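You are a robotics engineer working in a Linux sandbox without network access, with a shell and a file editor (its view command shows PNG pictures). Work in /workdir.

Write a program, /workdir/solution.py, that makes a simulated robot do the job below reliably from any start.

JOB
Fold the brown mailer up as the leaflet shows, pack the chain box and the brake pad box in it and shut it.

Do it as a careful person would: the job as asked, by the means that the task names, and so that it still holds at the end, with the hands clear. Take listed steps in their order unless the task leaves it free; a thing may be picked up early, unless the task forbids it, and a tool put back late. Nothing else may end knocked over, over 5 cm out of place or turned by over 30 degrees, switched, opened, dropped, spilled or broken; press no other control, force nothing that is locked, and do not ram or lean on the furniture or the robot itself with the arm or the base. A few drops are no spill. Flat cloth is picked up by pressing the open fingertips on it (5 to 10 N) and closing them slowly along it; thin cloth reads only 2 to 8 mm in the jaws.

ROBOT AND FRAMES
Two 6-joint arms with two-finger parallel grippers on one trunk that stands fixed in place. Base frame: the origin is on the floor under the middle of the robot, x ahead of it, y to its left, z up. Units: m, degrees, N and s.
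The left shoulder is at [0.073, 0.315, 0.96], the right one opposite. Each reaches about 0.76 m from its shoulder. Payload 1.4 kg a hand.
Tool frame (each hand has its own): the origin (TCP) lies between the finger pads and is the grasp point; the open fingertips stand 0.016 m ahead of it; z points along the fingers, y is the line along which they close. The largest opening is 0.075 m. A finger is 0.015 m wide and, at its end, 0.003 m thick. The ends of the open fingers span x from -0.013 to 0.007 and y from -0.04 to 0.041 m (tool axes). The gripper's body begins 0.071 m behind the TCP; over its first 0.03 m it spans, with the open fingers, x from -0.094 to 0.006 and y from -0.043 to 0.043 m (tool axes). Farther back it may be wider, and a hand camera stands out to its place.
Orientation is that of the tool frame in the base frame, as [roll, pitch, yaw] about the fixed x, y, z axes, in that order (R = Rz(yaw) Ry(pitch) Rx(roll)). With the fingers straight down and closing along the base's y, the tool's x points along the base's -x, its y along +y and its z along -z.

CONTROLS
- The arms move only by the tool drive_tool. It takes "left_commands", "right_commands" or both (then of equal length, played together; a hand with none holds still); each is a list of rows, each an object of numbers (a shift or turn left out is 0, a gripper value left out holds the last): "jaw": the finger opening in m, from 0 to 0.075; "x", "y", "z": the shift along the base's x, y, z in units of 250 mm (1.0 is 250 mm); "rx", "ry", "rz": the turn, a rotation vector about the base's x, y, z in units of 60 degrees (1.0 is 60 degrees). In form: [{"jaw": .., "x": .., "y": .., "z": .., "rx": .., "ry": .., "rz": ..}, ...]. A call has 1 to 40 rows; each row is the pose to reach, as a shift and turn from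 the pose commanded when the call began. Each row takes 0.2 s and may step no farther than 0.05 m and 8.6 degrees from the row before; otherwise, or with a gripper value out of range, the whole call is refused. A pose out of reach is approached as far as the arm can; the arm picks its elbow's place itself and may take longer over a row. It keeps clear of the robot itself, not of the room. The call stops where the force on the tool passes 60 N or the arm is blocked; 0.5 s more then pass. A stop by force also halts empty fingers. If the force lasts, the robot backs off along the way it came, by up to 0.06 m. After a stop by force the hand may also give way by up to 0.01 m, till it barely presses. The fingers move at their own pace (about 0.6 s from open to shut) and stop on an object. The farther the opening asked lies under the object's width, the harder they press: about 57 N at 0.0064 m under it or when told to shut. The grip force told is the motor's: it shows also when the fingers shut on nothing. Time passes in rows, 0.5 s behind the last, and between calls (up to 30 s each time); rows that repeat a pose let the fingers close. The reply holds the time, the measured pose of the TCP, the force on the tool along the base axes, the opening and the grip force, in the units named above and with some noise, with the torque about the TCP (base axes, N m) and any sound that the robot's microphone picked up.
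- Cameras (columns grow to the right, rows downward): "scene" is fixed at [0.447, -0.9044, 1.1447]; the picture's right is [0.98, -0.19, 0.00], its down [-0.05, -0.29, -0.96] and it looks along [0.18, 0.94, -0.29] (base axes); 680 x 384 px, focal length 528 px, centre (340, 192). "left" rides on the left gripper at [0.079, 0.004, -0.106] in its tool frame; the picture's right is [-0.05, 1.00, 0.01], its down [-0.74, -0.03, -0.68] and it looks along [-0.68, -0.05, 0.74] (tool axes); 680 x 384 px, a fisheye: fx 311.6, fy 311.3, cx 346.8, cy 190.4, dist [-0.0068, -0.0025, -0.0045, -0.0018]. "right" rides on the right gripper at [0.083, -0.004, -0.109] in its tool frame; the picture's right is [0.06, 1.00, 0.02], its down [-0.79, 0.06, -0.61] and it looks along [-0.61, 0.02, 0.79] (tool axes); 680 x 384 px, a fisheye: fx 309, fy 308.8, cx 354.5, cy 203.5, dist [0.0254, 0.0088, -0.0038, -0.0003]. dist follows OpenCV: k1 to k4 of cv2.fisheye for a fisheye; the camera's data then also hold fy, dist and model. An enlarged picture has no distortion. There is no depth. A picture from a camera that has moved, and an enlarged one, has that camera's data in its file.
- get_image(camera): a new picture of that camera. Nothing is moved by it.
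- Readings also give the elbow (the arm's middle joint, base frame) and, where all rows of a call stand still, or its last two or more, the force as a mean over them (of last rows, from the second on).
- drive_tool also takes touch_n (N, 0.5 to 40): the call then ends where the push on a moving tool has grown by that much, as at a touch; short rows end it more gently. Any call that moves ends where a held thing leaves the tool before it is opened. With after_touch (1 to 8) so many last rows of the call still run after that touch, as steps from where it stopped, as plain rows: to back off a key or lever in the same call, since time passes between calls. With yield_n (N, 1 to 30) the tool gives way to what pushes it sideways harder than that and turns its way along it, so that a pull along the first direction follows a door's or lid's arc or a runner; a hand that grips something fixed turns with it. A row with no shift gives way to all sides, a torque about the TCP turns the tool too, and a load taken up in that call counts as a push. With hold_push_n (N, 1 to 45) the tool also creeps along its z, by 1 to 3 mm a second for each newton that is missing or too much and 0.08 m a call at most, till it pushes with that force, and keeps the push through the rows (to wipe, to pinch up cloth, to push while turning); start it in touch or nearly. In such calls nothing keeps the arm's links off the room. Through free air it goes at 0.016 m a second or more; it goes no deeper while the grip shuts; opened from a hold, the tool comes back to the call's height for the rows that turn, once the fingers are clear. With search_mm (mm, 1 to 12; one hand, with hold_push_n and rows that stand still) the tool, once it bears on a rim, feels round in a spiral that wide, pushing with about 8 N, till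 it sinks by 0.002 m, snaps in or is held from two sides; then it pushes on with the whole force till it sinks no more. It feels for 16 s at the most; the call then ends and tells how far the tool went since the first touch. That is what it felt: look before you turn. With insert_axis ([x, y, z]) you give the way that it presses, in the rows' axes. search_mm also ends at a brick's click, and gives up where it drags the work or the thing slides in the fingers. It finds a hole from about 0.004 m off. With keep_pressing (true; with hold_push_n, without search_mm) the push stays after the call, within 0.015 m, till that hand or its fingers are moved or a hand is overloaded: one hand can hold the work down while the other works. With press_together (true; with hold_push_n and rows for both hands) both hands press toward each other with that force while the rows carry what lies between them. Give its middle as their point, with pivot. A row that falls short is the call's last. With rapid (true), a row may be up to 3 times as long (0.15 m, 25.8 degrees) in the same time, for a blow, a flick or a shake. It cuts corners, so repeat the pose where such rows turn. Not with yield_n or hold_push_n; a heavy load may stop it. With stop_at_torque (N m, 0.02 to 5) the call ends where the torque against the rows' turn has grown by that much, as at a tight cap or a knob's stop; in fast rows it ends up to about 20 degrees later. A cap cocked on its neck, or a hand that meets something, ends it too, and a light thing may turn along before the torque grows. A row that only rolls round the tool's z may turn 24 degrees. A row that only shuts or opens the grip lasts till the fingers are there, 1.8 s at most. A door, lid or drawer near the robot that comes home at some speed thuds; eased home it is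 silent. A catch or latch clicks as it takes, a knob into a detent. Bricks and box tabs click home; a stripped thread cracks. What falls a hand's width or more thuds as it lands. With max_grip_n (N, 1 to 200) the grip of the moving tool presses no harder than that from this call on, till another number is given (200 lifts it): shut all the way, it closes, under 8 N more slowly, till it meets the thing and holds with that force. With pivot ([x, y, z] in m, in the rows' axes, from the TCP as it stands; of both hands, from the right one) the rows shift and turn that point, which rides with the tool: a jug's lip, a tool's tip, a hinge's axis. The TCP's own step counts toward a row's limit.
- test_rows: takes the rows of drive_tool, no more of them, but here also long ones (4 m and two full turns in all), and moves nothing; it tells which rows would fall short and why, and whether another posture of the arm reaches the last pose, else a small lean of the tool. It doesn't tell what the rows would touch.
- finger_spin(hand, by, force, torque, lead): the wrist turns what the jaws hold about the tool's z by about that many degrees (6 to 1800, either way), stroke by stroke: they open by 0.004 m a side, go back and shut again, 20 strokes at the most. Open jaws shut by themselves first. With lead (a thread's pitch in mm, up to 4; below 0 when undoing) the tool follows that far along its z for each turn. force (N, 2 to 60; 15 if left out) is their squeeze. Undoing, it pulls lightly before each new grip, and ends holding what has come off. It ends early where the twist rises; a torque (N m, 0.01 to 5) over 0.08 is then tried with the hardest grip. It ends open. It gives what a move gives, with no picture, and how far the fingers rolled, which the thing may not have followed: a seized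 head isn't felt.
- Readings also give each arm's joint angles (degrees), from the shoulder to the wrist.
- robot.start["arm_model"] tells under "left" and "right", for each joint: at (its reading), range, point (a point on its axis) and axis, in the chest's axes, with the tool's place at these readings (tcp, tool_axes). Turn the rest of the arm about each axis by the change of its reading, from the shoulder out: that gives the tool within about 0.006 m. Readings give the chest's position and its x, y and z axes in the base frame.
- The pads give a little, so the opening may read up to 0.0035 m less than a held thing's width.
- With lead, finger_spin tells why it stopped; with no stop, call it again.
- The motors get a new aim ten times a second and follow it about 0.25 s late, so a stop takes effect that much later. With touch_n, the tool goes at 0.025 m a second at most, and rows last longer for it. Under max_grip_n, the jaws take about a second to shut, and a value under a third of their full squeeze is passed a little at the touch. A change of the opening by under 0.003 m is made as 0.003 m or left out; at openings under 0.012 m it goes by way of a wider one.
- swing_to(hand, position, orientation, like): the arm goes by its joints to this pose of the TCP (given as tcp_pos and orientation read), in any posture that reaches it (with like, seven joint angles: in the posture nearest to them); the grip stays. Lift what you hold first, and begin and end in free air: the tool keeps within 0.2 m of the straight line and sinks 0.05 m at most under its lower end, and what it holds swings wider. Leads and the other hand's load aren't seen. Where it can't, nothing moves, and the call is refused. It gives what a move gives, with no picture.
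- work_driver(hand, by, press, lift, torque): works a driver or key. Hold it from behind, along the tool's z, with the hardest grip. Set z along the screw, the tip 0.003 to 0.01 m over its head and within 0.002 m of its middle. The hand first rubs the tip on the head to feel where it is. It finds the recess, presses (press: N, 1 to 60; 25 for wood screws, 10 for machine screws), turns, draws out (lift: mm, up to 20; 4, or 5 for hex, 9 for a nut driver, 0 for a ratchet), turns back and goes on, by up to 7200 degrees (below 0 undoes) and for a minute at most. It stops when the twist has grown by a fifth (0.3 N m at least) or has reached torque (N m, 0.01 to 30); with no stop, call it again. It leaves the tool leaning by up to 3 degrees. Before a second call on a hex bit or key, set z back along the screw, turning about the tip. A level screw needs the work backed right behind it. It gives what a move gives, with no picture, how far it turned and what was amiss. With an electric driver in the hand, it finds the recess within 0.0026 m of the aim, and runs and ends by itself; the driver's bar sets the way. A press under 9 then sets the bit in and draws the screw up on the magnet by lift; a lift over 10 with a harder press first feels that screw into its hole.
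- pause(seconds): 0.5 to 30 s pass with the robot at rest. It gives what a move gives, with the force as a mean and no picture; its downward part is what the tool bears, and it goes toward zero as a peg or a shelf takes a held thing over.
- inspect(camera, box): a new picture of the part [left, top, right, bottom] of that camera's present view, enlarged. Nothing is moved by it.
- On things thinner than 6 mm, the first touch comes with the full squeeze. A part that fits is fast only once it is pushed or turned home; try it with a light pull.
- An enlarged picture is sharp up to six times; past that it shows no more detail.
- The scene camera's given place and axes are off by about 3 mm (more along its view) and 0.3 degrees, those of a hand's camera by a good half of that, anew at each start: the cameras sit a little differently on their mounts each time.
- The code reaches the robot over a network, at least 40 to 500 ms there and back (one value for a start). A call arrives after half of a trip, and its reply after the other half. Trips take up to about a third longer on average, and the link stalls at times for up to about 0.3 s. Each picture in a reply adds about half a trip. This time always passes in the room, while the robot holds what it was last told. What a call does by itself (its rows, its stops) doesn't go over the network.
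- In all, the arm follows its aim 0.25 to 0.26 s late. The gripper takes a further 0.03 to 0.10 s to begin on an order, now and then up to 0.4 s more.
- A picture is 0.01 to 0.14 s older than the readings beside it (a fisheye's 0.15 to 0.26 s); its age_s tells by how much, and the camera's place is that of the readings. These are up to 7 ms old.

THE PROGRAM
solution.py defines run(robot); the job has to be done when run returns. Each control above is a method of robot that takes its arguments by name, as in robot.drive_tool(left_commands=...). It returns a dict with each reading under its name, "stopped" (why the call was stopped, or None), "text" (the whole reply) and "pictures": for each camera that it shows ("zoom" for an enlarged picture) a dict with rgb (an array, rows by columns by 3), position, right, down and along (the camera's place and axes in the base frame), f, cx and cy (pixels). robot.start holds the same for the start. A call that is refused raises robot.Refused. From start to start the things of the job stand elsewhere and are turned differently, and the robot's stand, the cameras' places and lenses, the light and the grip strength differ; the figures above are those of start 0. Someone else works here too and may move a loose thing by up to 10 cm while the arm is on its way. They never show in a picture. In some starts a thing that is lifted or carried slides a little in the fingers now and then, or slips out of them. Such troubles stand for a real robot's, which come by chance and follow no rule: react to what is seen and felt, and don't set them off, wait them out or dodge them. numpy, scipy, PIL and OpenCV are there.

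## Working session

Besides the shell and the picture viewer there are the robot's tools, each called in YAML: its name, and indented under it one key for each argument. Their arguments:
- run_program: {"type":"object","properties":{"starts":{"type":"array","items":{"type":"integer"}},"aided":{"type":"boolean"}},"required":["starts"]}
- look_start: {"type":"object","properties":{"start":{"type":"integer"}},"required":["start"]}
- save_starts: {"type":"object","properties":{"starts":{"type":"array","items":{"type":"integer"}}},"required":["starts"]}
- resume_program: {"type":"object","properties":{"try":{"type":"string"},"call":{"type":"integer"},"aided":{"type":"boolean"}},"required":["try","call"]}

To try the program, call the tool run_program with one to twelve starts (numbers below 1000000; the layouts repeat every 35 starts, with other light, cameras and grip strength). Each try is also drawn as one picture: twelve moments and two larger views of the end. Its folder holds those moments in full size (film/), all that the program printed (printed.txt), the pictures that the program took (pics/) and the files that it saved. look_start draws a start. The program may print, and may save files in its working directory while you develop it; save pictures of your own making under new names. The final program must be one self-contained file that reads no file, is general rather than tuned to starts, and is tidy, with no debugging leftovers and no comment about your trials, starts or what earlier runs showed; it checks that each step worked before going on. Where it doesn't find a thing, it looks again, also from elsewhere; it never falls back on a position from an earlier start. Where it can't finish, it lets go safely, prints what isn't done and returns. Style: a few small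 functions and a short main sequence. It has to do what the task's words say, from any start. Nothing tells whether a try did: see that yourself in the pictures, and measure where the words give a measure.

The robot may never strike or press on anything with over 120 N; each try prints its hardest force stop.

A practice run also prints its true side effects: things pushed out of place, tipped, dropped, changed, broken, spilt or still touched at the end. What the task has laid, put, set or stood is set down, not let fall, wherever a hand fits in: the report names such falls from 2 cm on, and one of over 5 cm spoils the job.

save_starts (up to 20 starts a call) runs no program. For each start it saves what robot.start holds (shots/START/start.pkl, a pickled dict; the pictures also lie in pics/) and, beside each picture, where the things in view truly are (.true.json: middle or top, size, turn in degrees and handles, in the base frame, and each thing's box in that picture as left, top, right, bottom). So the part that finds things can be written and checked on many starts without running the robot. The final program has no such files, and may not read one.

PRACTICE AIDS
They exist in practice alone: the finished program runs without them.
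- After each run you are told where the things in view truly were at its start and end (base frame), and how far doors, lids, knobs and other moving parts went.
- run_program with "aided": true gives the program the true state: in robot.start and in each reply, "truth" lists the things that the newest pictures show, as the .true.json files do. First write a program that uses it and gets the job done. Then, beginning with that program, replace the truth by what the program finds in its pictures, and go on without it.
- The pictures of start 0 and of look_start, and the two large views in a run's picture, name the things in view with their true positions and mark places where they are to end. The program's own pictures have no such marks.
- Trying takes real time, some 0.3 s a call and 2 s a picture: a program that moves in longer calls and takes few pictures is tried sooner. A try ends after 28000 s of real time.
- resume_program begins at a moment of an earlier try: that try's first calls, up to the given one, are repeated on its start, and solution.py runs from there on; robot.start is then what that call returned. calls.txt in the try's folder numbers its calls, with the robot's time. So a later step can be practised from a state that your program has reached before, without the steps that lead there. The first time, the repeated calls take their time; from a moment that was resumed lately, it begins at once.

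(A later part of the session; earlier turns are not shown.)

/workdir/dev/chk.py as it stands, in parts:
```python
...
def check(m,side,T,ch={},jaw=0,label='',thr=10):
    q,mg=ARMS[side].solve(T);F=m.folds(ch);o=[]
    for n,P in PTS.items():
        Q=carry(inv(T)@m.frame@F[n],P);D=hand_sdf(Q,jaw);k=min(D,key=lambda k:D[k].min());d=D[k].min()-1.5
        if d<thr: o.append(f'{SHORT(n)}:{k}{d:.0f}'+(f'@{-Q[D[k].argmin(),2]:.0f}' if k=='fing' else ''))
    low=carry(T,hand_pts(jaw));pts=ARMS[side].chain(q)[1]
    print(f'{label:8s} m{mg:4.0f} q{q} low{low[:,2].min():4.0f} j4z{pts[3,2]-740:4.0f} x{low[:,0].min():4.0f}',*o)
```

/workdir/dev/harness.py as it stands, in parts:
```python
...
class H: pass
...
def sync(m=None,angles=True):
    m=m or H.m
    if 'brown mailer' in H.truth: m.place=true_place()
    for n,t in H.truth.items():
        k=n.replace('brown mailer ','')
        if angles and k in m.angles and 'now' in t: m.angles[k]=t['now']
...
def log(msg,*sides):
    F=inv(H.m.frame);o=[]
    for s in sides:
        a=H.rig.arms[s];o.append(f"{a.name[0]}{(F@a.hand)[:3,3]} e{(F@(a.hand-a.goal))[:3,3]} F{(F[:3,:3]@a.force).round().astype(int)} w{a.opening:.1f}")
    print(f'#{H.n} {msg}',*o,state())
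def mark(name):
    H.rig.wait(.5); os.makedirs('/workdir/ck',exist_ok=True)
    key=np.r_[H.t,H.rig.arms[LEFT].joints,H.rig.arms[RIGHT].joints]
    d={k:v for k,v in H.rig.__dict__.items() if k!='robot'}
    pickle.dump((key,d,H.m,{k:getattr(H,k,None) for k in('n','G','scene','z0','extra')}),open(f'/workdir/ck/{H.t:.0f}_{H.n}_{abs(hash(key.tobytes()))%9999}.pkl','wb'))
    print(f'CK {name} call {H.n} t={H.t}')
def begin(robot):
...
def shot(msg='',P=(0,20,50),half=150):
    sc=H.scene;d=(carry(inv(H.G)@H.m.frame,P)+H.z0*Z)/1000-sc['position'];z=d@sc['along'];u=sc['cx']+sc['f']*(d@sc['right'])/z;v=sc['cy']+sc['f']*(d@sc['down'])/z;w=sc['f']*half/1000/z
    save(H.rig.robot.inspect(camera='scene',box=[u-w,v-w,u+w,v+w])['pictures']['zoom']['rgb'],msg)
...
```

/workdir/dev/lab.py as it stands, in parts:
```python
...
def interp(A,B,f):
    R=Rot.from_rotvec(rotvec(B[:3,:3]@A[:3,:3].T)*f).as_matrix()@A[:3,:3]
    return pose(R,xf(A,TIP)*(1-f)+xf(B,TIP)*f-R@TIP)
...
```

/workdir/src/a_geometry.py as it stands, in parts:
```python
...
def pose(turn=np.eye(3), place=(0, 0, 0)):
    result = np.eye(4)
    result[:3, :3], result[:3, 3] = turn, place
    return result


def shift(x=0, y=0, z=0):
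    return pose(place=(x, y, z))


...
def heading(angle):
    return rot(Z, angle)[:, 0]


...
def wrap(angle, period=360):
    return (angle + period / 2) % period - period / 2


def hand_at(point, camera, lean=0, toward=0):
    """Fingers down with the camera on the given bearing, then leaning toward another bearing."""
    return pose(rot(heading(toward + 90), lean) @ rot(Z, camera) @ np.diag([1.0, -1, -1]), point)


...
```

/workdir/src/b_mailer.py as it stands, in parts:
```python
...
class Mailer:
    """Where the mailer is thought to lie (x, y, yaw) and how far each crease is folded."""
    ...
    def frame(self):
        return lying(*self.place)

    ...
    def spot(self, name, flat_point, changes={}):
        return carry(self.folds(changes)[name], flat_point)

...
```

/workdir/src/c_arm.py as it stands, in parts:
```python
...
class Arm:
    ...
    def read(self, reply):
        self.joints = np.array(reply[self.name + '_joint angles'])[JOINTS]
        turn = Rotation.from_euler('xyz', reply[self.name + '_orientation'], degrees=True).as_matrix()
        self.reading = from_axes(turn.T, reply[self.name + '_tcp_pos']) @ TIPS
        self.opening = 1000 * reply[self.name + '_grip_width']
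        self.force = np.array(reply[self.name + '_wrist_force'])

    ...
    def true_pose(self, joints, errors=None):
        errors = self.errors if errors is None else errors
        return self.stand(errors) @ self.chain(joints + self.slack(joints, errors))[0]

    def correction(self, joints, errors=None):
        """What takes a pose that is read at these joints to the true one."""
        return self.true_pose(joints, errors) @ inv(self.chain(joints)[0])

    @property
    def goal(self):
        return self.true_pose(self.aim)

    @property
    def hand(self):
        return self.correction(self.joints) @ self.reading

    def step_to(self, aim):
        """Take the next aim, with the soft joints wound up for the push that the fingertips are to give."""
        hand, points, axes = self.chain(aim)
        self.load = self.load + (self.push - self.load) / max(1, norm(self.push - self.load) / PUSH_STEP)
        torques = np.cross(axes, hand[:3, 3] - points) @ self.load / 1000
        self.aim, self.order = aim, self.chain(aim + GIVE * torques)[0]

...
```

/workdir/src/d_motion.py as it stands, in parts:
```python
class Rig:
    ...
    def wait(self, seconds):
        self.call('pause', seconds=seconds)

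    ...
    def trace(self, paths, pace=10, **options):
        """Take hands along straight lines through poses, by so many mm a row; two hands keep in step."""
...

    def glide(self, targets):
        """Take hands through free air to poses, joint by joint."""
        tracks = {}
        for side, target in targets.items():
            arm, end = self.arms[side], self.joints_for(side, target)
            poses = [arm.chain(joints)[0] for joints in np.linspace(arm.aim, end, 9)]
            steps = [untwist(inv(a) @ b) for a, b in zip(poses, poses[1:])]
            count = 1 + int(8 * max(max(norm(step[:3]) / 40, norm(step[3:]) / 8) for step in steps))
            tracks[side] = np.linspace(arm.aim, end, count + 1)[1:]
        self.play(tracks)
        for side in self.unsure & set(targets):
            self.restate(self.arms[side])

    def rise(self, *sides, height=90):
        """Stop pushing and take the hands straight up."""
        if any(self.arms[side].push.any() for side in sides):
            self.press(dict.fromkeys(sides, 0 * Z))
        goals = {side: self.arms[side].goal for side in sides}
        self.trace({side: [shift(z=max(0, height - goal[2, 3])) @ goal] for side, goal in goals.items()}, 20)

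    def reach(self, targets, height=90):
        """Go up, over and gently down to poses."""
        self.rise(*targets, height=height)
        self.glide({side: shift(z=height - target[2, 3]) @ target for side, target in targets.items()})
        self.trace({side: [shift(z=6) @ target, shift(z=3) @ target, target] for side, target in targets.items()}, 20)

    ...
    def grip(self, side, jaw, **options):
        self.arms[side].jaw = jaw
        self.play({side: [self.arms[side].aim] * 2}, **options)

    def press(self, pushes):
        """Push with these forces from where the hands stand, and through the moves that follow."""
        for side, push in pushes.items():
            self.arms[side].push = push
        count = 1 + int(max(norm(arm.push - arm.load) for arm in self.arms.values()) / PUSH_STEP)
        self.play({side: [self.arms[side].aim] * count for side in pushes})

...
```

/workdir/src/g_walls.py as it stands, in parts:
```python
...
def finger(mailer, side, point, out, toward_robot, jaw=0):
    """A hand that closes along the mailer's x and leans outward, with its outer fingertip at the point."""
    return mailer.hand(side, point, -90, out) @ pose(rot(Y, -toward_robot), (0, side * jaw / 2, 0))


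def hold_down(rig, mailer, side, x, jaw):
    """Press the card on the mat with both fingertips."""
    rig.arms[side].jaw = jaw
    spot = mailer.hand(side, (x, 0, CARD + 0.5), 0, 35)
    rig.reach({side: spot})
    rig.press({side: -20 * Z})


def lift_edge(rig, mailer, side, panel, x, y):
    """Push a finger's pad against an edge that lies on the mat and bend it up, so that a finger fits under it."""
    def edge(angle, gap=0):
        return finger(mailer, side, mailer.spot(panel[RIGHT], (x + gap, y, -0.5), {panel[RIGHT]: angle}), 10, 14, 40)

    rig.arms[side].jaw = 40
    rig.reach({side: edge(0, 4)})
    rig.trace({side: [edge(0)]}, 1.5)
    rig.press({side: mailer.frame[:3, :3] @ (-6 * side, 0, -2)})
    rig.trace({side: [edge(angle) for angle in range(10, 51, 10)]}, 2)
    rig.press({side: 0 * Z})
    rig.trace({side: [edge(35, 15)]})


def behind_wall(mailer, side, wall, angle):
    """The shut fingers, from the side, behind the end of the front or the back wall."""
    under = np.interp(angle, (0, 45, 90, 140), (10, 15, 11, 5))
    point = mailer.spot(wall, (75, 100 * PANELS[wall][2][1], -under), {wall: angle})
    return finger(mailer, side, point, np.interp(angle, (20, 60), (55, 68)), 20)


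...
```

View /tmp/s.png

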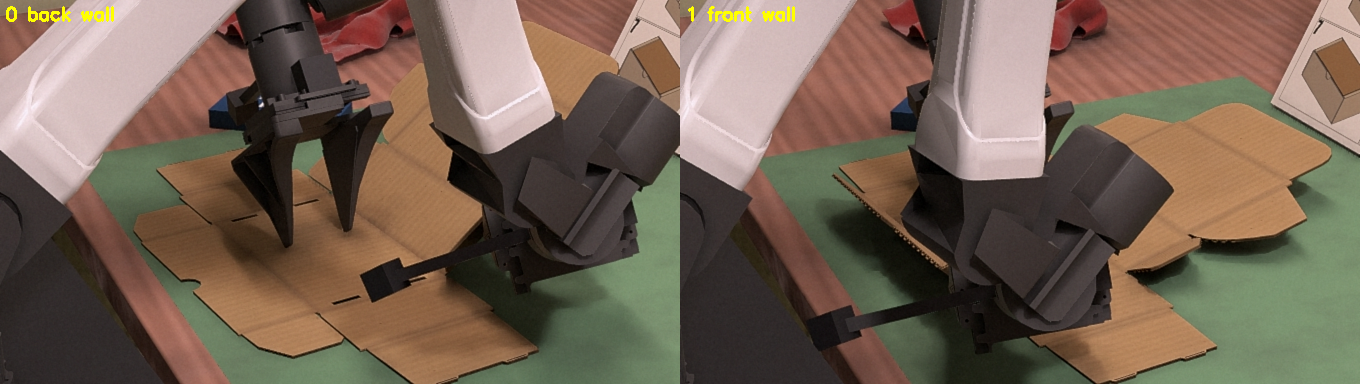

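```bash
cd /workdir/dev && cat > t.py <<'EOF'
from chk import *
for x in (370,435):
    m=Mailer((x,0,-90));print(x)
    for tw in (-10,-25,-40):
        check(m,RIGHT,m.hand(RIGHT,(97,-100,4),tw+90,55,tw),{FRONT_EAR[1]:45},label=f'f+{tw}',thr=3)
        check(m,RIGHT,m.hand(RIGHT,(97,100,4),tw+90,55,tw),{BACK_EAR[1]:45},label=f'b+{tw}',thr=3)
    for tw in (10,0,-10):
        check(m,RIGHT,m.hand(RIGHT,(97,-100,4),tw-90,55,tw),{FRONT_EAR[1]:45},label=f'f-{tw}',thr=3)
    for a in (13,45,90,120,145):
        for out,tr in ((70,0),(80,-5)):
            p=m.spot(BACK,(70,200,-9),{BACK:a})
            check(m,RIGHT,finger(m,RIGHT,p,out,tr),{BACK:a,FRONT:80},label=f'w{a}',thr=5)
EOF
python t.py
```

```text
370
f+-10    m -11 q[  25.   50.  171.  -81.   47. -129.] low  15 j4z 166 x 161 rfe:fing-2@10
b+-10    m -29 q[  11.   46.  124.  -17.   40. -147.] low  15 j4z 173 x 361 rbe:fing-8@47
f+-25    m -25 q[  40.   66.  175. -113.   69. -105.] low  15 j4z 155 x 125 rfe:fing-4@16
b+-25    m  -5 q[  16.   45.  135.  -43.   51. -123.] low  15 j4z 161 x 325 rbe:fing-8@47
f+-40    m -26 q[  57.   66.  174. -114.   95.  -86.] low  15 j4z 152 x  96 fw:fing3@-4 rfe:fing-4@21
b+-40    m  12 q[  23.   46.  140.  -58.   68. -106.] low  15 j4z 153 x 296 bw:fing3@-4 rbe:fing-8@47
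f-10     m  33 q[ 13.  42. 132.   3.  35.   5.] low  15 j4z 181 x 180 rfe:fing-8@47
f-0      m  33 q[ 12.  39. 142. -18.  36.  20.] low  15 j4z 178 x 160 rfe:fing-3@41
f--10    m  23 q[ 12.  39. 152. -39.  40.  35.] low  15 j4z 173 x 143 rfe:fing-2@41
w13      m  -5 q[ 6. 96. 15. 52. 20. 17.] low  11 j4z 160 x 459 l:fing-1@15 rw:fing-9@50
w13      m -37 q[  6. 107.  -2.  68.  10.   7.] low  -6 j4z 137 x 471 l:fing1@13 rw:fing-6@37
w45      m  18 q[ 6. 68. 55. 39. 20. 18.] low  84 j4z 232 x 425 l:fing-2@15 rw:fing-5@41
w45      m   7 q[ 6. 86. 26. 63.  9.  6.] low  67 j4z 203 x 437 l:fing1@13 rw:fing-4@34
w90      m  19 q[ 8. 40. 98. 21. 21. 22.] low 134 j4z 279 x 324 l:fing3@14 rw:fing1@42
w90      m   8 q[ 7. 49. 90. 29. 10. 13.] low 118 j4z 251 x 336 l:fing4@-1 rw:fing4@11
w120     m  20 q[ 10.  30. 122.   3.  22.  27.] low 120 j4z 262 x 250 l:fing3@-1 rw:fing4@13
w120     m   8 q[  9.  38. 117.   5.  10.  21.] low 103 j4z 233 x 262 l:fing3@-2 rw:fing1@62
w145     m  20 q[ 11.  31. 136. -16.  22.  30.] low  81 j4z 220 x 200 l:fing4@-2
w145     m   9 q[ 10.  40. 132. -18.  11.  28.] low  64 j4z 190 x 212 l:fing4@-2 rw:fing2@53
435
f+-10    m -20 q[  17.   41.  157.  -51.   43. -138.] low  15 j4z 169 x 226 rfe:fing-2@10
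b+-10    m -31 q[   9.   53.  105.   -3.   39. -149.] low  15 j4z 175 x 426 rbe:fing-8@47
f+-25    m   4 q[  27.   48.  164.  -81.   59. -114.] low  15 j4z 157 x 190 rfe:fing-4@16
b+-25    m  -8 q[  13.   50.  118.  -30.   50. -126.] low  15 j4z 163 x 390 rbe:fing-8@47
f+-40    m  -5 q[ 39.  52. 166. -93.  81. -96.] low  15 j4z 151 x 161 fw:fing3@-4 rfe:fing-4@21
b+-40    m   9 q[  19.   50.  124.  -45.   65. -109.] low  15 j4z 154 x 361 bw:fing3@-4 rbe:fing-8@47
f-10     m  32 q[ 10.  48. 113.  18.  34.   1.] low  15 j4z 181 x 245 rfe:fing-8@47
f-0      m  34 q[  9.  44. 125.  -3.  36.  16.] low  15 j4z 179 x 225 rfe:fing-3@41
f--10    m  37 q[  9.  42. 136. -23.  39.  31.] low  15 j4z 174 x 208 rfe:fing-2@41
w13      m -68 q[ 5. 89. 27. 46. 20. 17.] low  11 j4z 167 x 524 l:fing-1@15 rw:fing-9@50
w13      m -97 q[ 5. 93. 26. 54. 10.  8.] low  -6 j4z 145 x 536 l:fing1@13 rw:fing-6@37
w45      m -31 q[ 6. 80. 32. 50. 20. 18.] low  84 j4z 232 x 490 l:fing-2@15 rw:fing-5@41
w45      m -59 q[ 5. 85. 27. 61.  9.  7.] low  67 j4z 205 x 502 l:fing1@13 rw:fing-4@34
w90      m  19 q[ 7. 54. 72. 35. 21. 20.] low 134 j4z 281 x 390 l:fing3@14 rw:fing1@42
w90      m   8 q[ 6. 64. 59. 50. 10.  8.] low 118 j4z 253 x 401 l:fing4@-1 rw:fing4@11
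w120     m  19 q[  8.  41. 101.  16.  21.  23.] low 120 j4z 265 x 315 l:fing3@-1 rw:fing4@13
w120     m   8 q[ 7. 49. 94. 24. 10. 14.] low 103 j4z 236 x 327 l:fing3@-2 rw:fing1@62
w145     m  19 q[  9.  39. 118.  -1.  21.  26.] low  81 j4z 223 x 265 l:fing4@-2
w145     m   8 q[  8.  47. 111.   3.  10.  19.] low  64 j4z 194 x 277 l:fing4@-2 rw:fing2@53
```

```bash
cd /workdir && python - <<'EOF'
p='/workdir/src/d_motion.py';s=open(p).read()
s=s.replace('''    def glide(self, targets):''','''    def labour(self, paths, most=10):
        """Trace against a load: at each pose the push is set anew by how far the soft wrist trails."""
        for poses in zip(*paths.values()):
            self.trace({side: [target] for side, target in zip(paths, poses)}, 6)
            for side, target in zip(paths, poses):
                arm = self.arms[side]
                push = arm.push + 0.2 * (target[:3, 3] - arm.tip)
                arm.push = push / max(1, norm(push) / most)
            if getattr(self,'talk',0): log(f'p{norm(arm.push):.1f}', *paths)  #DBG

    def glide(self, targets):''')
open(p,'w').write(s)
p='/workdir/src/c_arm.py';s=open(p).read()
s=s.replace('''    def step_to(self, aim):''','''    @property
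    def tip(self):
        """Where the fingertips are, as the arm bends under its push by more than the readings tell."""
        return self.hand[:3, 3] - 0.8 * self.load

    def step_to(self, aim):''')
open(p,'w').write(s)
p='/workdir/src/g_walls.py';s=open(p).read()
s=s[:s.index('def behind_wall')]+'''def behind_wall(mailer, wall, angle, x, radius, under):
    return mailer.spot(wall, (x, (54 + radius) * PANELS[wall][2][1], -under), {wall: angle})


def scoop_wall(rig, mailer, side, wall, ear, top):
    way = PANELS[wall][2][1]
    slant = 20 if wall == BACK else 0
    lift_edge(rig, mailer, side, ear, 139.4, 80 * way)
    rig.grip(side, 0)
    path = [finger(mailer, side, (x, y * way, z), 55, slant) for x, y, z in ((165, 90, 35), (150, 90, 4), (98, 102, 4))]
    rig.trace({side: path[:2]})
    rig.trace({side: path[2:]}, 5)
    arc = [finger(mailer, side, behind_wall(mailer, wall, angle, 88, 50, np.interp(angle, (0, 45), (0, 6))), 55, slant) for angle in range(12, top + 1, 12)]
    rig.labour({side: arc})
    shot(wall)
    rig.press({side: 0 * Z})
    rig.trace({side: arc[:1:-1] + path[:1]})


def crease_front(rig, mailer, side):
    arc = [mailer.hand(side, behind_wall(mailer, FRONT, angle, 40, np.interp(angle, (20, 80), (56, 50)), np.interp(angle, (20, 80), (12, 3))), 0, 30, -20) for angle in range(25, 146, 12)]
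    rig.reach({side: mailer.hand(side, (40, -130, 5), 0, 30, -20)})
    rig.labour({side: arc + arc[-1:] * 2})
    shot()
    rig.wait(20)
    rig.press({side: 0 * Z})
    rig.trace({side: arc[:2:-1]})
    log('rel')


def crease_back(rig, mailer, side):
    arc = [finger(mailer, side, behind_wall(mailer, BACK, angle, 70, 110, np.interp(angle, (45, 90, 140), (15, 11, 5))), 65, 15) for angle in range(40, 151, 10)]
    outside = shift(*mailer.frame[:3, 0] * 90 * side) @ arc[0]
    rig.reach({side: outside})
    rig.labour({side: arc + arc[-1:]}, 6)
    shot()
    rig.wait(20)
    rig.press({side: 0 * Z})
    rig.trace({side: arc[::-1] + [outside]})
    log('rel')


'''
s=s.replace("def hold_down(rig, mailer, side, x, jaw):","def hold_down(rig, mailer, side, x, y, jaw):").replace("(x, 0, CARD + 0.5)","(x, y, CARD + 0.5)")
open(p,'w').write(s)
EOF
cat > solution.py <<'EOF'
import sys;sys.path.insert(0,'/workdir/dev')
from harness import *
def run(robot):
    rig,m=begin(robot);L,R=rig.arms[LEFT],rig.arms[RIGHT];rig.talk=1
    hold_down(rig,m,LEFT,10,0,70)
    sync(angles=False);scoop_wall(rig,m,RIGHT,FRONT,FRONT_EAR,48);log('done')
    hold_down(rig,m,LEFT,30,45,70)
    sync(angles=False);crease_front(rig,m,RIGHT)
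    rig.rise(RIGHT);rig.glide({RIGHT:finger(m,RIGHT,(170,50,90),10,14)})
    hold_down(rig,m,LEFT,10,-8,50)
    mark('front')
    sync(angles=False);scoop_wall(rig,m,RIGHT,BACK,BACK_EAR,96);log('done')
    hold_down(rig,m,LEFT,170,0,75)
    sync(angles=False);crease_back(rig,m,RIGHT)
    rig.rise(LEFT,RIGHT);log('end');shot()
    mark('walls')
EOF
```

```text
(no output)
```

resume_program:
  try: "016_start1"
  call: 66
  aided: true

```text
start 1: the program ran to its end; ended at 316 s after 107 calls; force stops 0; side effects: none; picture: runs/028_start1/film.png
truly, at the start (base frame, m): brown mailer middle [0.404, -0.023, 0.743], turned -88.0 degrees; chain box middle [0.486, 0.253, 0.751], turned 136.0 degrees; brown mailer inside top [0.408, -0.022, 0.744], turned -88.0 degrees; brake pad box middle [0.362, -0.309, 0.75], turned 136.0 degrees; brown mailer left front ear middle [0.315, 0.088, 0.743], turned to -0.0 degrees (shut 90.0, open 0.0); brown mailer right front ear middle [0.324, -0.14, 0.743], turned to -0.0 degrees (shut 90.0, open 0.0); brown mailer right wall top middle [0.41, -0.182, 0.743], turned to 0.0 degrees (shut 90.0, open 0.0); brown mailer right inner wall middle [0.411, -0.217, 0.743], turned to 0.0 degrees (shut 90.0, open 0.0); brown mailer left outer wall middle [0.399, 0.102, 0.743], turned to -0.0 degrees (shut 90.0, open 0.0); brown mailer right outer wall middle [0.409, -0.147, 0.743], turned to -0.0 degrees (shut 90.0, open 0.0); brown mailer left wall top middle [0.398, 0.137, 0.743], turned to 0.0 degrees (shut 90.0, open 0.0); brown mailer front wall middle [0.319, -0.026, 0.743], turned to 0.0 degrees (shut 90.0, open 0.0); brown mailer left inner wall middle [0.396, 0.171, 0.743], turned to 0.0 degrees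 (shut 90.0, open 0.0); brown mailer left back ear middle [0.483, 0.094, 0.743], turned to 0.0 degrees (shut 90.0, open 0.0); brown mailer right back ear middle [0.492, -0.133, 0.743], turned to 0.0 degrees (shut 90.0, open 0.0); brown mailer back wall middle [0.489, -0.019, 0.743], turned to -0.0 degrees (shut 90.0, open 0.0)
truly, at the end (base frame, m): brown mailer middle [0.415, -0.026, 0.749], turned -88.0 degrees; chain box middle [0.486, 0.253, 0.751], turned 136.0 degrees; brown mailer inside top [0.419, -0.025, 0.75], turned -88.0 degrees; brake pad box middle [0.362, -0.309, 0.75], turned 136.0 degrees; brown mailer left inner wall middle [0.406, 0.168, 0.749], turned to 0.3 degrees (shut 90.0, open 0.0); brown mailer left wall top middle [0.408, 0.134, 0.749], turned to -0.3 degrees (shut 90.0, open 0.0); brown mailer left outer wall middle [0.409, 0.099, 0.749], turned to 0.0 degrees (shut 90.0, open 0.0); brown mailer right lid wing middle [0.588, -0.123, 0.744], turned to 0.0 degrees (shut 90.0, open 0.0); brown mailer right back ear middle [0.503, -0.131, 0.757], turned to 35.6 degrees (shut 90.0, open 0.0); brown mailer left front ear middle [0.327, 0.084, 0.762], turned to -0.0 degrees (shut 90.0, open 0.0); brown mailer left back ear middle [0.493, 0.092, 0.743], turned to 0.1 degrees (shut 90.0, open 0.0); brown mailer right wall top middle [0.421, -0.185, 0.749], turned to -0.0 degrees (shut 90.0, open 0.0); brown mailer right inner wall middle [0.423, -0.22, 0.749], turned to -0.0 degrees (shut 90.0, open 0.0); brown mailer right outer wall middle [0.42, -0.15, 0.749], turned to 0.1 degrees (shut 90.0, open 0.0); brown mailer lid middle [0.583, -0.018, 0.744], turned to -1.4 degrees (shut 90.0, open 0.0); brown mailer back wall middle [0.5, -0.022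, 0.743], turned to 7.7 degrees (shut 90.0, open 0.0)
truly, parts that move: brown mailer left front ear turns from 90 (shut) to 0 (open) degrees: -0 at the start, -0 to -0 on the way, -0 at the end; brown mailer right front ear turns from 90 (shut) to 0 (open) degrees: -0 at the start, -0 to 103.6 on the way, 51.8 at the end; brown mailer right wall top turns from 90 (shut) to 0 (open) degrees: 0 at the start, 0 to 0 on the way, -0 at the end; brown mailer right inner wall turns from 90 (shut) to 0 (open) degrees: 0 at the start, 0 to 0 on the way, -0 at the end; brown mailer left outer wall turns from 90 (shut) to 0 (open) degrees: -0 at the start, -0 to 0.1 on the way, 0 at the end; brown mailer right outer wall turns from 90 (shut) to 0 (open) degrees: -0 at the start, -0 to 0.1 on the way, 0.1 at the end; brown mailer left wall top turns from 90 (shut) to 0 (open) degrees: 0 at the start, -0.4 to 0 on the way, -0.3 at the end; brown mailer front wall turns from 90 (shut) to 0 (open) degrees: 0 at the start, 0 to 19.7 on the way, 6.3 at the end
[ 39.4 -14.7  35.2] e[-0.7  0.9  1.4] F[ 0 -1  0] w0.0 M[ 0.  0. -0.] fw=7 rfe=52
#109 p1.5 r[ 40.1 -16.3  33.3] e[ 0.1 -0.6 -0.5] F[-1  1 -1] w0.0 M[ 0.  0. -0.] fw=7 rfe=52
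#113 rel M[ 0.  0. -0.] fw=7 rfe=52
CK front call 121 t=207.6
#133 p1.4 r[ 93.3 103.7   4. ] e[ 5.3  0.3 -4.8] F[ 3  1 -2] w0.0 M[ 0. -0. -0.] fw=7 rbe=53
#134 p3.4 r[ 92.9 103.   10.1] e[ 4.9  1.5 -7.5] F[ 4 -4 -3] w0.0 M[ 0. -0. -0.] bw=7 fw=7 rbe=54
#135 p5.4 r[ 91.5 100.4  19.6] e[ 3.5  2.3 -6.2] F[ 5 -2 -4] w0.0 M[ 0. -0. -0.] bw=18 fw=7 rbe=56
#136 p7.4 r[91.  95.8 29.4] e[ 3.   2.9 -4.2] F[ 4  5 -8] w0.0 M[-1.  0. -0.] bw=31 fw=7 rbe=60
#137 p3.9 r[73.8 81.5 59.3] e[-14.2  -4.   18.3] F[ 0  3 -2] w0.0 M[-2.   0.1  1. ] bw=7 fw=7 l=-2 rbe=50
#138 p1.9 r[79.3 73.2 56.7] e[-8.7 -3.4 10. ] F[ 0  0 -2] w0.0 M[-2.   0.1  1. ] bw=7 fw=7 rbe=48 rfe=52
#139 p1.0 r[83.8 65.5 54.6] e[-4.2 -1.2  4.2] F[ 0  2 -2] w0.0 M[-2.   0.1  1. ] bw=7 fw=7 rbe=48 rfe=52
#140 p0.9 r[85.6 56.4 53.9] e[-2.4  0.2  1.9] F[ 1  1 -1] w0.0 M[-2.   0.1  1. ] bw=7 fw=7 rbe=48 rfe=52
#143 done M[-2.   0.1  1. ] bw=7 fw=7 rbe=36 rfe=52
#152 p0.4 r[ 71.3 147.8  58.3] e[ 1.3 -1.  -1.3] F[ 0  2 -2] w0.0 M[ 0.  0. -0.] bw=8 l=-1 rbe=36
#153 p0.7 r[ 70.5 137.4  74.4] e[ 0.5  0.4 -1.1] F[ 0  4 -2] w0.0 M[ 0.  0. -0.] bw=8 l=-1 rbe=36
#154 p0.6 r[ 70.  122.6  90.3] e[-0.   0.5  1.1] F[ 1  5 -3] w0.0 M[ 0.  0. -0.] bw=8 l=-1 rbe=36
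#155 p0.7 r[ 69.7 104.5 100. ] e[-0.3 -0.5  0. ] F[ 0  4 -2] w0.0 M[ 0.  0. -0.] bw=8 l=-1 rbe=36
#156 p0.5 r[ 69.1  85.9 109.2] e[-0.9 -0.3  1.7] F[ 1  3 -2] w0.0 M[ 0.  0. -0.] bw=8 l=-1 rbe=36
#157 p0.5 r[ 68.5  66.4 111. ] e[-1.5 -0.1 -0.5] F[ 0  2 -2] w0.0 M[ 0.  0. -0.] bw=8 l=-1 rbe=36
#158 p0.7 r[ 68.9  46.4 111.1] e[-1.1  0.4 -0.6] F[ 0  1 -1] w0.0 M[ 0.  0. -0.] bw=8 rbe=36 rfe=52
#159 p0.4 r[ 70.   26.7 110.1] e[0.  0.8 1.8] F[ 0  3 -2] w0.0 M[ 0.  0. -0.] bw=8 rbe=36 rfe=52
#160 p0.4 r[ 70.5   7.3 101.4] e[0.5 0.6 0.2] F[ 0 -1  1] w0.0 M[ 0.  0. -0.] bw=8 fw=6 rbe=36 rfe=52
#161 p0.5 r[ 69.7 -11.2  90.4] e[-0.3 -0.3 -0.3] F[ 0  3 -1] w0.0 M[ 0.  0. -0.] bw=8 fw=6 rbe=36 rfe=52
#162 p0.4 r[ 69.5 -25.4  78.5] e[-0.5  0.7  1.4] F[1 0 3] w0.0 M[ 0.  0. -0.] bw=8 fw=6 rbe=36 rfe=52
#163 p0.2 r[ 70.6 -36.9  63.1] e[0.6 1.2 0.9] F[1 0 1] w0.0 M[ 0.  0. -0.] bw=8 fw=6 rbe=36 rfe=52
#164 p0.3 r[ 69.8 -37.9  62.1] e[-0.2  0.1 -0.1] F[1 0 1] w0.0 M[ 0.  0. -0.] bw=8 fw=6 rbe=36 rfe=52
#169 rel M[ 0.  0. -0.] l=-1 rbe=36
#171 end M[ 1.  1. -0.] tilt7 bw=8 l=-1 rbe=36
CK walls call 173 t=315.9
```

```bash
cd /workdir
python - <<'EOF'
p='/workdir/src/g_walls.py';s=open(p).read()
s=s.replace("def lift_edge(",'''def drag(rig, mailer, place):
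    """Slide the blank toward a place with a fingertip of each hand on its floor."""
    move = np.r_[place[:2] - mailer.place[:2], wrap(place[2] - mailer.place[2])]
    paths = {}
    for side, arm in rig.arms.items():
        arm.jaw = 0
        paths[side] = [hand_at(np.r_[mailer.place[:2] + part * move[:2], CARD] + 75 * heading((part - 0.5) * move[2] - 90 * side),
                               -110 * side, 35, -110 * side) for part in np.linspace(0, 1, 6)]
    rig.reach({side: path[0] for side, path in paths.items()})
    rig.press({side: 3 * (path[-1] - path[0])[:3, 3] / max(15, norm(path[-1] - path[0])) - 7 * Z for side, path in paths.items()})
    rig.trace(paths, 8)
    mailer.place = mailer.place + move
    log('dragged', LEFT, RIGHT)
    rig.rise(LEFT, RIGHT)


def lift_edge(''')
open(p,'w').write(s)
EOF
cd dev; cat > t.py <<'EOF'
from chk import *
for x in (380,435):
    m=Mailer((x,30,-130));print(x)
    check(m,LEFT,m.hand(LEFT,(10,0,3),0,35),jaw=70,label='hold',thr=-9)
    check(m,LEFT,m.hand(LEFT,(10,0,3),-45,35,-45),jaw=70,label='hold45',thr=-9)
    check(m,LEFT,m.hand(LEFT,(165,0,3),-30,35,-30),{BACK:140},jaw=70,label='holdside',thr=20)
    check(m,LEFT,finger(m,LEFT,(139,-80,0),10,14,40),label='fear',thr=-9)
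    check(m,LEFT,finger(m,LEFT,(98,-102,4),55,20),label='fscoop',thr=-9)
    check(m,LEFT,m.hand(LEFT,(30,-120,1),0,35,-70),label='fpush',thr=-9)
    check(m,RIGHT,m.hand(RIGHT,(0,40,3),45,35,45),jaw=70,label='holdR',thr=-9)
    check(m,RIGHT,finger(m,RIGHT,(139,80,0),10,14,40),label='bear',thr=-9)
    check(m,RIGHT,m.hand(RIGHT,(30,277,0),0,18,35),label='flap',thr=-9)
    check(m,RIGHT,finger(m,RIGHT,(77,240,0),10,14,40),label='flapside',thr=-9)
    for a in (8,45,90,120,145):
        p=m.spot(BACK,(70,174,-7),{BACK:a})
        check(m,RIGHT,m.hand(RIGHT,p,-70,62,20),{BACK:a,FRONT:80},label=f'w{a}',thr=5)
EOF
python t.py
```

```text
380
hold     m  15 q[  30.   50.   86.   51.   55. -103.] low  43 j4z 252 x 324
hold45   m  60 q[ 31.  37. 114.   6.  62. -48.] low  43 j4z 247 x 327
holdside m  28 q[ 10.  52.  82.  45.  55. -90.] low  43 j4z 253 x 426 lw:fing-6@60 low:fing-2@0 lwt:fing2@4 liw:fing-2@2
fear     m  64 q[ 16.  36. 110.  24.  75. -22.] low  60 j4z 261 x 301
fscoop   m  34 q[ -0.  58.  92.  54.  36. -42.] low  11 j4z 178 x 297
fpush    m  13 q[ 34.  20. 162. -35.  75. -91.] low  42 j4z 221 x 191
holdR    m  57 q[ 34.  45.  97.  19.  59. -56.] low  43 j4z 250 x 352
bear     m  48 q[ 30.  29. 125.  12.  99.  70.] low  60 j4z 260 x 247
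flap     m  -6 q[ 11.  96.  -8.  86.  72. -38.] low  56 j4z 259 x 498
flapside m  59 q[13. 50. 84. 29. 95. 54.] low  60 j4z 260 x 409
w8       m  31 q[ -0.  54. 110. -17.  33.  37.] low   9 j4z 157 x 325 l:fing-4@20 rw:fing-7@39
w45      m  33 q[  2.  38. 119. -14.  35.  41.] low  80 j4z 225 x 303 l:fing-2@14 rw:fing-8@48
w90      m  39 q[ 13.  22. 136. -24.  42.  54.] low 121 j4z 259 x 240 l:fing2@-1 rw:fing4@12
w120     m  29 q[ 22.  21. 146. -40.  49.  63.] low 109 j4z 240 x 193 l:fing2@-2
w145     m  24 q[ 30.  30. 151. -56.  55.  69.] low  77 j4z 204 x 162 l:fing2@-2
435
hold     m  12 q[  26.   62.   63.   64.   56. -106.] low  43 j4z 253 x 379
hold45   m  59 q[ 28.  44.  99.  15.  61. -52.] low  43 j4z 248 x 382
holdside m  27 q[  9.  66.  56.  59.  55. -91.] low  43 j4z 253 x 481 lw:fing-6@60 low:fing-2@0 lwt:fing2@4 liw:fing-2@2
fear     m  56 q[ 14.  45.  93.  32.  75. -24.] low  60 j4z 262 x 356
fscoop   m  22 q[ -0.  68.  70.  66.  36. -42.] low  11 j4z 179 x 352
fpush    m  20 q[ 27.  24. 151. -26.  71. -98.] low  42 j4z 222 x 246
holdR    m  56 q[ 30.  54.  78.  30.  58. -60.] low  43 j4z 251 x 407
bear     m  52 q[ 26.  36. 111.  18.  98.  66.] low  60 j4z 260 x 302
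flap     m -64 q[ 10.  83.  19.  71.  72. -39.] low  56 j4z 256 x 553
flapside m  48 q[12. 62. 60. 40. 95. 53.] low  60 j4z 261 x 464
w8       m  31 q[-0. 60. 93. -6. 33. 37.] low   9 j4z 158 x 380 l:fing-4@20 rw:fing-7@39
w45      m  33 q[  2.  46. 103.  -5.  35.  41.] low  80 j4z 226 x 358 l:fing-2@14 rw:fing-8@48
w90      m  38 q[ 11.  30. 121. -16.  40.  52.] low 121 j4z 260 x 295 l:fing2@-1 rw:fing4@12
w120     m  42 q[ 19.  28. 133. -31.  46.  60.] low 109 j4z 243 x 248 l:fing2@-2
w145     m  37 q[ 25.  33. 138. -46.  51.  65.] low  77 j4z 206 x 217 l:fing2@-2
```

```bash
cd /workdir && cat > solution.py <<'EOF'
import sys;sys.path.insert(0,'/workdir/dev')
from harness import *
def run(robot):
    rig,m=begin(robot);L,R=rig.arms[LEFT],rig.arms[RIGHT];shot()
    drag(rig,m,np.array((400,20,-130)));sync();print(m.place)
    drag(rig,m,np.array((400,30,-135)));sync();print(m.place)
    mark('turned')
    W=m.frame[:3,:3];R.jaw=50;L.jaw=40
    rig.glide({LEFT:m.hand(LEFT,(30,-110,90),0,18,-35)})
    rig.reach({RIGHT:m.hand(RIGHT,(-10,35,3.5),45,35,45)});rig.press({RIGHT:-22*Z})
    for lean in (10,0,25,-8,40):
        P=lambda p:m.hand(LEFT,p,0,lean,-90)@pose(rot(Y,-14),(0,(20 if lean>5 else 0),0))
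        L.jaw=40 if lean>5 else 0;d=Y*(0 if lean>5 else -3)
        E=lambda a,r=117,z=-.5:m.spot(FRONT,(25,-r,z),{FRONT:a})+d
        sync(angles=False)
        rig.reach({LEFT:P(E(0,121))},30);rig.trace({LEFT:[P(E(0))]},1.5)
        rig.press({LEFT:W@(0,8,-3)});log(f'{lean} pre',LEFT)
        rig.trace({LEFT:[P(E(8.5))]},1.5);o=[]
        for f in (8,6,5,4,3,2,1):
            rig.press({LEFT:W@(0,f,-3)});rig.wait(1);a=H.truth['brown mailer front wall']['now'];o.append(f"{f}:{a}{(W.T@L.force)[1:]}")
            if a<1: break
        print(*o);rig.press({LEFT:0*Z})
EOF
```

```text
(no output)
```

resume_program:
  try: "016_start1"
  call: 66
  aided: true

```text
start 1: the program ran to its end; ended at 219 s after 86 calls; force stops 0; side effects: wm box is still touched; wm box back is still touched; picture: runs/029_start1/film.png
truly, at the start (base frame, m): brown mailer middle [0.404, -0.023, 0.743], turned -88.0 degrees; chain box middle [0.486, 0.253, 0.751], turned 136.0 degrees; brown mailer inside top [0.408, -0.022, 0.744], turned -88.0 degrees; brake pad box middle [0.362, -0.309, 0.75], turned 136.0 degrees; brown mailer left front ear middle [0.315, 0.088, 0.743], turned to -0.0 degrees (shut 90.0, open 0.0); brown mailer right front ear middle [0.324, -0.14, 0.743], turned to -0.0 degrees (shut 90.0, open 0.0); brown mailer right wall top middle [0.41, -0.182, 0.743], turned to 0.0 degrees (shut 90.0, open 0.0); brown mailer right inner wall middle [0.411, -0.217, 0.743], turned to 0.0 degrees (shut 90.0, open 0.0); brown mailer left outer wall middle [0.399, 0.102, 0.743], turned to -0.0 degrees (shut 90.0, open 0.0); brown mailer right outer wall middle [0.409, -0.147, 0.743], turned to -0.0 degrees (shut 90.0, open 0.0); brown mailer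 left wall top middle [0.398, 0.137, 0.743], turned to 0.0 degrees (shut 90.0, open 0.0); brown mailer front wall middle [0.319, -0.026, 0.743], turned to 0.0 degrees (shut 90.0, open 0.0); brown mailer left inner wall middle [0.396, 0.171, 0.743], turned to 0.0 degrees (shut 90.0, open 0.0); brown mailer left back ear middle [0.483, 0.094, 0.743], turned to 0.0 degrees (shut 90.0, open 0.0); brown mailer right back ear middle [0.492, -0.133, 0.743], turned to 0.0 degrees (shut 90.0, open 0.0); brown mailer back wall middle [0.489, -0.019, 0.743], turned to -0.0 degrees (shut 90.0, open 0.0)
truly, at the end (base frame, m): brown mailer middle [0.41, 0.022, 0.743], turned -120.0 degrees; chain box middle [0.496, 0.266, 0.751], turned 150.0 degrees; brown mailer inside top [0.414, 0.02, 0.744], turned -120.0 degrees; brake pad box middle [0.362, -0.309, 0.75], turned 136.0 degrees; brown mailer back wall middle [0.484, -0.021, 0.743], turned to 0.0 degrees (shut 90.0, open 0.0); brown mailer front wall middle [0.337, 0.065, 0.743], turned to 0.7 degrees (shut 90.0, open 0.0); brown mailer left front ear middle [0.395, 0.163, 0.743], turned to 0.0 degrees (shut 90.0, open 0.0); brown mailer left back ear middle [0.541, 0.078, 0.743], turned to 0.1 degrees (shut 90.0, open 0.0); brown mailer right back ear middle [0.425, -0.118, 0.743], turned to 0.1 degrees (shut 90.0, open 0.0); brown mailer left outer wall middle [0.474, 0.13, 0.743], turned to 0.0 degrees (shut 90.0, open 0.0); brown mailer lid middle [0.557, -0.064, 0.743], turned to 0.0 degrees (shut 90.0, open 0.0); brown mailer right outer wall middle [0.347, -0.086, 0.743], turned to 0.1 degrees (shut 90.0, open 0.0); brown mailer right front ear middle [0.28, -0.033, 0.743], turned to 0.1 degrees (shut 90.0, open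 0.0); brown mailer left wall top middle [0.491, 0.16, 0.743], turned to 0.0 degrees (shut 90.0, open 0.0); brown mailer left lid wing middle [0.61, 0.027, 0.743], turned to 0.0 degrees (shut 90.0, open 0.0); brown mailer right wall top middle [0.329, -0.116, 0.743], turned to 0.0 degrees (shut 90.0, open 0.0)
truly, parts that move: brown mailer left front ear turns from 90 (shut) to 0 (open) degrees: -0 at the start, -0 to -0 on the way, 0 at the end; brown mailer right front ear turns from 90 (shut) to 0 (open) degrees: -0 at the start, -0 to 0.1 on the way, 0.1 at the end; brown mailer right wall top turns from 90 (shut) to 0 (open) degrees: 0 at the start, 0 to 0 on the way, 0 at the end; brown mailer right inner wall turns from 90 (shut) to 0 (open) degrees: 0 at the start, 0 to 0 on the way, 0 at the end; brown mailer left outer wall turns from 90 (shut) to 0 (open) degrees: -0 at the start, -0 to 0.1 on the way, 0 at the end; brown mailer right outer wall turns from 90 (shut) to 0 (open) degrees: -0 at the start, -0 to 0.1 on the way, 0.1 at the end; brown mailer left wall top turns from 90 (shut) to 0 (open) degrees: 0 at the start, 0 to 0.1 on the way, 0 at the end; brown mailer front wall turns from 90 (shut) to 0 (open) degrees: 0 at the start, 0 to 7.7 on the way, 0.7 at the end
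resume mismatch 0.0
#72 dragged l[-65.2 -31.6   2.4] e[ 5.7 -7.1 -0.6] F[ 3 -5 15] w0.0 r[70.9 32.3  2.6] e[-0.1  7.8 -0.4] F[ 1  5 12] w0.0 M[ 8.6  5.6 20.9] 
[ 398.8   10.8 -110.1]
#79 dragged l[-56.6 -46.    2.6] e[ 6.6 -5.6 -0.3] F[ 5 -7 18] w0.0 r[64.5 45.5  2.1] e[ 1.2  5.2 -0.8] F[ 0  5 12] w0.0 M[ 5.9  5.7 14.9] 
[ 399.8   22.8 -120.1]
CK turned call 82 t=121.0
#92 10 pre l[-25.8 -97.7   4.5] e[-0.7 -0.3  1.6] F[  1 -11  10] w40.6 M[-0.  0. -0.] 
8:5.3[-6.7 -3.3] 6:6.3[-2.6 -0.7] 5:0.4[ 1.1 -0.9]
#105 0 pre l[ -26.1 -113.6    0.5] e[-1.1  6.5  1. ] F[-1 -9  6] w0.0 M[ 0.  0. -0.] 
8:5.9[-8.1 -1.9] 6:6.9[-4.4 -1.3] 5:7.7[-5.6 -1.8] 4:7.0[-2.7 -0.3] 3:0.6[-1.  -0.5]
#122 25 pre l[ -27.2 -100.     9.8] e[-2.2 -1.   1.9] F[  2 -19  23] w40.6 M[ 0.  0. -0.] fw=1
8:-0.0[-0.5 -1.5]
#131 -8 pre l[ -26.2 -113.7    0.7] e[-1.2  6.4  1.2] F[-1 -8  3] w0.0 M[ 0.  0. -0.] 
8:5.2[-8.5 -1.2] 6:6.4[-8.8 -0.4] 5:6.3[-2.2 -1. ] 4:6.0[-1.8 -2.2] 3:0.7[-0.4  0.7]
#148 40 pre l[ -26.6 -103.1   15.2] e[-1.6 -1.4  2.9] F[ -1 -28  32] w40.2 M[ 0.  0. -0.] fw=1
8:0.7[ 0.3 -1. ]
```

```bash
cd /workdir && cat > solution.py <<'EOF'
import sys;sys.path.insert(0,'/workdir/dev')
from harness import *
def run(robot):
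    rig,m=begin(robot);L,R=rig.arms[LEFT],rig.arms[RIGHT]
    W=m.frame[:3,:3];R.jaw=40;L.jaw=0
    rig.glide({LEFT:m.hand(LEFT,(30,-110,90),0,18,-35)})
    rig.reach({RIGHT:m.hand(RIGHT,(0,40,3.5),45,35,45)});rig.press({RIGHT:-20*Z})
    P=lambda p,lean=-3:m.hand(LEFT,p,0,lean,-90)@pose(rot(Y,-14))
    E=lambda a,r=117,z=-.5:m.spot(FRONT,(25,-r,z),{FRONT:a})-3*Y
    rig.reach({LEFT:P(E(0,121))},30);rig.trace({LEFT:[P(E(0))]},1.5)
    rig.press({LEFT:W@(0,7,-2)});log('pre',LEFT)
    for a in (10,20,30,40,50): rig.trace({LEFT:[P(E(a))]},1.5);log(a,LEFT)
    rig.press({LEFT:0*Z});rig.trace({LEFT:[P(E(40)-20*Y),P((25,-130,3),25)]});log('off');rig.talk=1;sync(angles=False)
    arc=[P(E(a,np.interp(a,(20,80),(112,104)),-np.interp(a,(20,80),(10,0))),25) for a in range(20,150,14)]
    rig.labour({LEFT:arc+arc[-1:]*2});shot()
    for t in (1,10,30):
        F=L.push;rig.wait(t);rig.press({LEFT:0*Z});rig.trace({LEFT:arc[:1:-1]});log(f'rel {t}');rig.wait(10);log('later')
        rig.talk=0;rig.labour({LEFT:arc[3:]+arc[-1:]*2});log('over')
EOF
```

```text
(no output)
```

resume_program:
  try: "029_start1"
  call: 82
  aided: true

```text
start 1: the program ran to its end; ended at 287 s after 69 calls; force stops 0; side effects: wm box is still touched; wm box back is still touched; picture: runs/030_start1/film.png
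truly, at the start (base frame, m): brown mailer middle [0.404, -0.023, 0.743], turned -88.0 degrees; chain box middle [0.486, 0.253, 0.751], turned 136.0 degrees; brown mailer inside top [0.408, -0.022, 0.744], turned -88.0 degrees; brake pad box middle [0.362, -0.309, 0.75], turned 136.0 degrees; brown mailer left front ear middle [0.315, 0.088, 0.743], turned to -0.0 degrees (shut 90.0, open 0.0); brown mailer right front ear middle [0.324, -0.14, 0.743], turned to -0.0 degrees (shut 90.0, open 0.0); brown mailer right wall top middle [0.41, -0.182, 0.743], turned to 0.0 degrees (shut 90.0, open 0.0); brown mailer right inner wall middle [0.411, -0.217, 0.743], turned to 0.0 degrees (shut 90.0, open 0.0); brown mailer left outer wall middle [0.399, 0.102, 0.743], turned to -0.0 degrees (shut 90.0, open 0.0); brown mailer right outer wall middle [0.409, -0.147, 0.743], turned to -0.0 degrees (shut 90.0, open 0.0); brown mailer left wall top middle [0.398, 0.137, 0.743], turned to 0.0 degrees (shut 90.0, open 0.0); brown mailer front wall middle [0.319, -0.026, 0.743], turned to 0.0 degrees (shut 90.0, open 0.0); brown mailer left inner wall middle [0.396, 0.171, 0.743], turned to 0.0 degrees (shut 90.0, open 0.0); brown mailer left back ear middle [0.483, 0.094, 0.743], turned to 0.0 degrees (shut 90.0, open 0.0); brown mailer right back ear middle [0.492, -0.133, 0.743], turned to 0.0 degrees (shut 90.0, open 0.0); brown mailer back wall middle [0.489, -0.019, 0.743], turned to -0.0 degrees (shut 90.0, open 0.0)
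truly, at the end (base frame, m): brown mailer middle [0.409, 0.023, 0.743], turned -120.0 degrees; chain box middle [0.496, 0.266, 0.751], turned 150.0 degrees; brown mailer inside top [0.413, 0.021, 0.744], turned -120.0 degrees; brake pad box middle [0.362, -0.309, 0.75], turned 136.0 degrees; brown mailer back wall middle [0.483, -0.02, 0.743], turned to 0.0 degrees (shut 90.0, open 0.0); brown mailer front wall middle [0.336, 0.066, 0.744], turned to 2.0 degrees (shut 90.0, open 0.0); brown mailer left outer wall middle [0.472, 0.131, 0.743], turned to 0.0 degrees (shut 90.0, open 0.0); brown mailer left front ear middle [0.394, 0.164, 0.744], turned to 0.0 degrees (shut 90.0, open 0.0); brown mailer right back ear middle [0.425, -0.117, 0.743], turned to 0.1 degrees (shut 90.0, open 0.0); brown mailer lid middle [0.556, -0.062, 0.743], turned to 0.0 degrees (shut 90.0, open 0.0); brown mailer left back ear middle [0.539, 0.079, 0.743], turned to 0.1 degrees (shut 90.0, open 0.0); brown mailer right outer wall middle [0.346, -0.085, 0.743], turned to 0.1 degrees (shut 90.0, open 0.0); brown mailer left wall top middle [0.49, 0.161, 0.743], turned to 0.0 degrees (shut 90.0, open 0.0); brown mailer right front ear middle [0.279, -0.033, 0.744], turned to 0.1 degrees (shut 90.0, open 0.0); brown mailer right lid wing middle [0.503, -0.153, 0.743], turned to 0.0 degrees (shut 90.0, open 0.0); brown mailer right wall top middle [0.329, -0.115, 0.743], turned to 0.0 degrees (shut 90.0, open 0.0)
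truly, parts that move: brown mailer left front ear turns from 90 (shut) to 0 (open) degrees: -0 at the start, -0 to -0 on the way, 0 at the end; brown mailer right front ear turns from 90 (shut) to 0 (open) degrees: -0 at the start, -0 to 0.1 on the way, 0.1 at the end; brown mailer right wall top turns from 90 (shut) to 0 (open) degrees: 0 at the start, 0 to 0 on the way, 0 at the end; brown mailer right inner wall turns from 90 (shut) to 0 (open) degrees: 0 at the start, 0 to 0 on the way, 0 at the end; brown mailer left outer wall turns from 90 (shut) to 0 (open) degrees: -0 at the start, -0 to 0.1 on the way, 0 at the end; brown mailer right outer wall turns from 90 (shut) to 0 (open) degrees: -0 at the start, -0 to 0.1 on the way, 0.1 at the end; brown mailer left wall top turns from 90 (shut) to 0 (open) degrees: 0 at the start, 0 to 0.1 on the way, 0 at the end; brown mailer front wall turns from 90 (shut) to 0 (open) degrees: 0 at the start, 0 to 17.1 on the way, 2 at the end
resume mismatch 0.0
#92 pre l[ -25.8 -112.5    0.6] e[-0.8  7.5  1.1] F[-1 -4  8] w0.0 M[ 0.4  1.4 -0. ] 
#93 10 l[ -25.5 -111.5    9.4] e[-0.5  8.  -1.1] F[-1 -7 -3] w0.0 M[ 0.7  2.7 -0. ] fw=7
#94 20 l[ -25.6 -108.7   20. ] e[-0.6  8.3 -1.2] F[-1 -7 -3] w0.0 M[ 0.7  2.7 -0. ] fw=17
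#95 30 l[-20.8 -63.9  35.1] e[ 4.3 48.7  3.8] F[ 0  0 -1] w0.0 M[ 0.7  2.7 -0. ] fw=2
#96 40 l[-21.2 -58.7  45. ] e[ 3.8 47.9  4.6] F[1 0 0] w0.0 M[ 0.7  2.7 -0. ] fw=2
#97 50 l[-22.3 -51.2  54.4] e[ 2.7 47.8  6. ] F[ 0 -2  0] w0.0 M[ 0.7  2.7 -0. ] fw=2
#99 off M[ 0.7  2.7 -0. ] fw=2
#100 p0.1 l[ -25.1 -114.7   10.5] e[-0.1  0.8  0. ] F[ 1 -2  1] w0.0 M[ 0.  0. -0.] fw=2
#101 p0.4 l[ -25.5 -110.6   23.8] e[-0.5 -1.9 -1.5] F[ 1  0 -1] w0.0 M[ 0.  0. -0.] fw=2
#102 p0.2 l[-24.5 -97.2  38.2] e[0.5 1.2 0.9] F[ 0  1 -2] w0.0 M[ 0.  0. -0.] fw=2
#103 p0.1 l[-25.2 -85.8  46.3] e[-0.2 -0.2  0.7] F[ 0 -2 -1] w0.0 M[ 0.  0. -0.] fw=2
#104 p0.2 l[-25.4 -71.1  51. ] e[-0.4  0.3  1. ] F[ 0 -1  1] w0.0 M[ 0.  0. -0.] fw=2
#105 p0.3 l[-24.6 -57.5  52. ] e[0.4 1.1 0.5] F[ 0 -2  0] w0.0 M[ 0.  0. -0.] fw=2
#106 p0.3 l[-25.2 -47.5  50.1] e[-0.2 -1.1 -0.2] F[ 0 -1 -1] w0.0 M[ 0.  0. -0.] fw=2
#107 p0.4 l[-24.6 -35.5  46.7] e[ 0.4 -0.6  0.4] F[0 3 0] w0.0 M[ 0.  0. -0.] fw=2
#108 p0.8 l[-24.8 -26.4  40.5] e[ 0.2 -1.6  0.8] F[ 1 -2  1] w0.0 M[ 0.  0. -0.] fw=2
#109 p1.2 l[-25.3 -17.2  31.9] e[-0.3 -0.8  1.2] F[-1 -1  0] w0.0 M[ 0.  0. -0.] fw=2
#110 p1.5 l[-24.8 -15.9  31.7] e[0.2 0.5 1.1] F[ 0 -2  1] w0.0 M[ 0.  0. -0.] fw=2
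#111 p1.9 l[-24.9 -16.3  31.6] e[0.1 0.2 1. ] F[0 1 0] w0.0 M[ 0.  0. -0.] fw=2
#115 rel 1 M[ 0.  0. -0.] fw=2
#116 later M[ 0.  0. -0.] fw=2
#125 over M[ 0.  0. -0.] fw=2
#128 rel 10 M[ 0.  0. -0.] fw=2
#129 later M[ 0.  0. -0.] fw=2
#138 over M[ 0.  0. -0.] fw=2
#141 rel 30 M[ 0.5 -0.9 -0. ] fw=2
#142 later M[ 0.5 -0.9 -0. ] fw=2
#151 over M[ 0.5 -0.9 -0. ] fw=2
```

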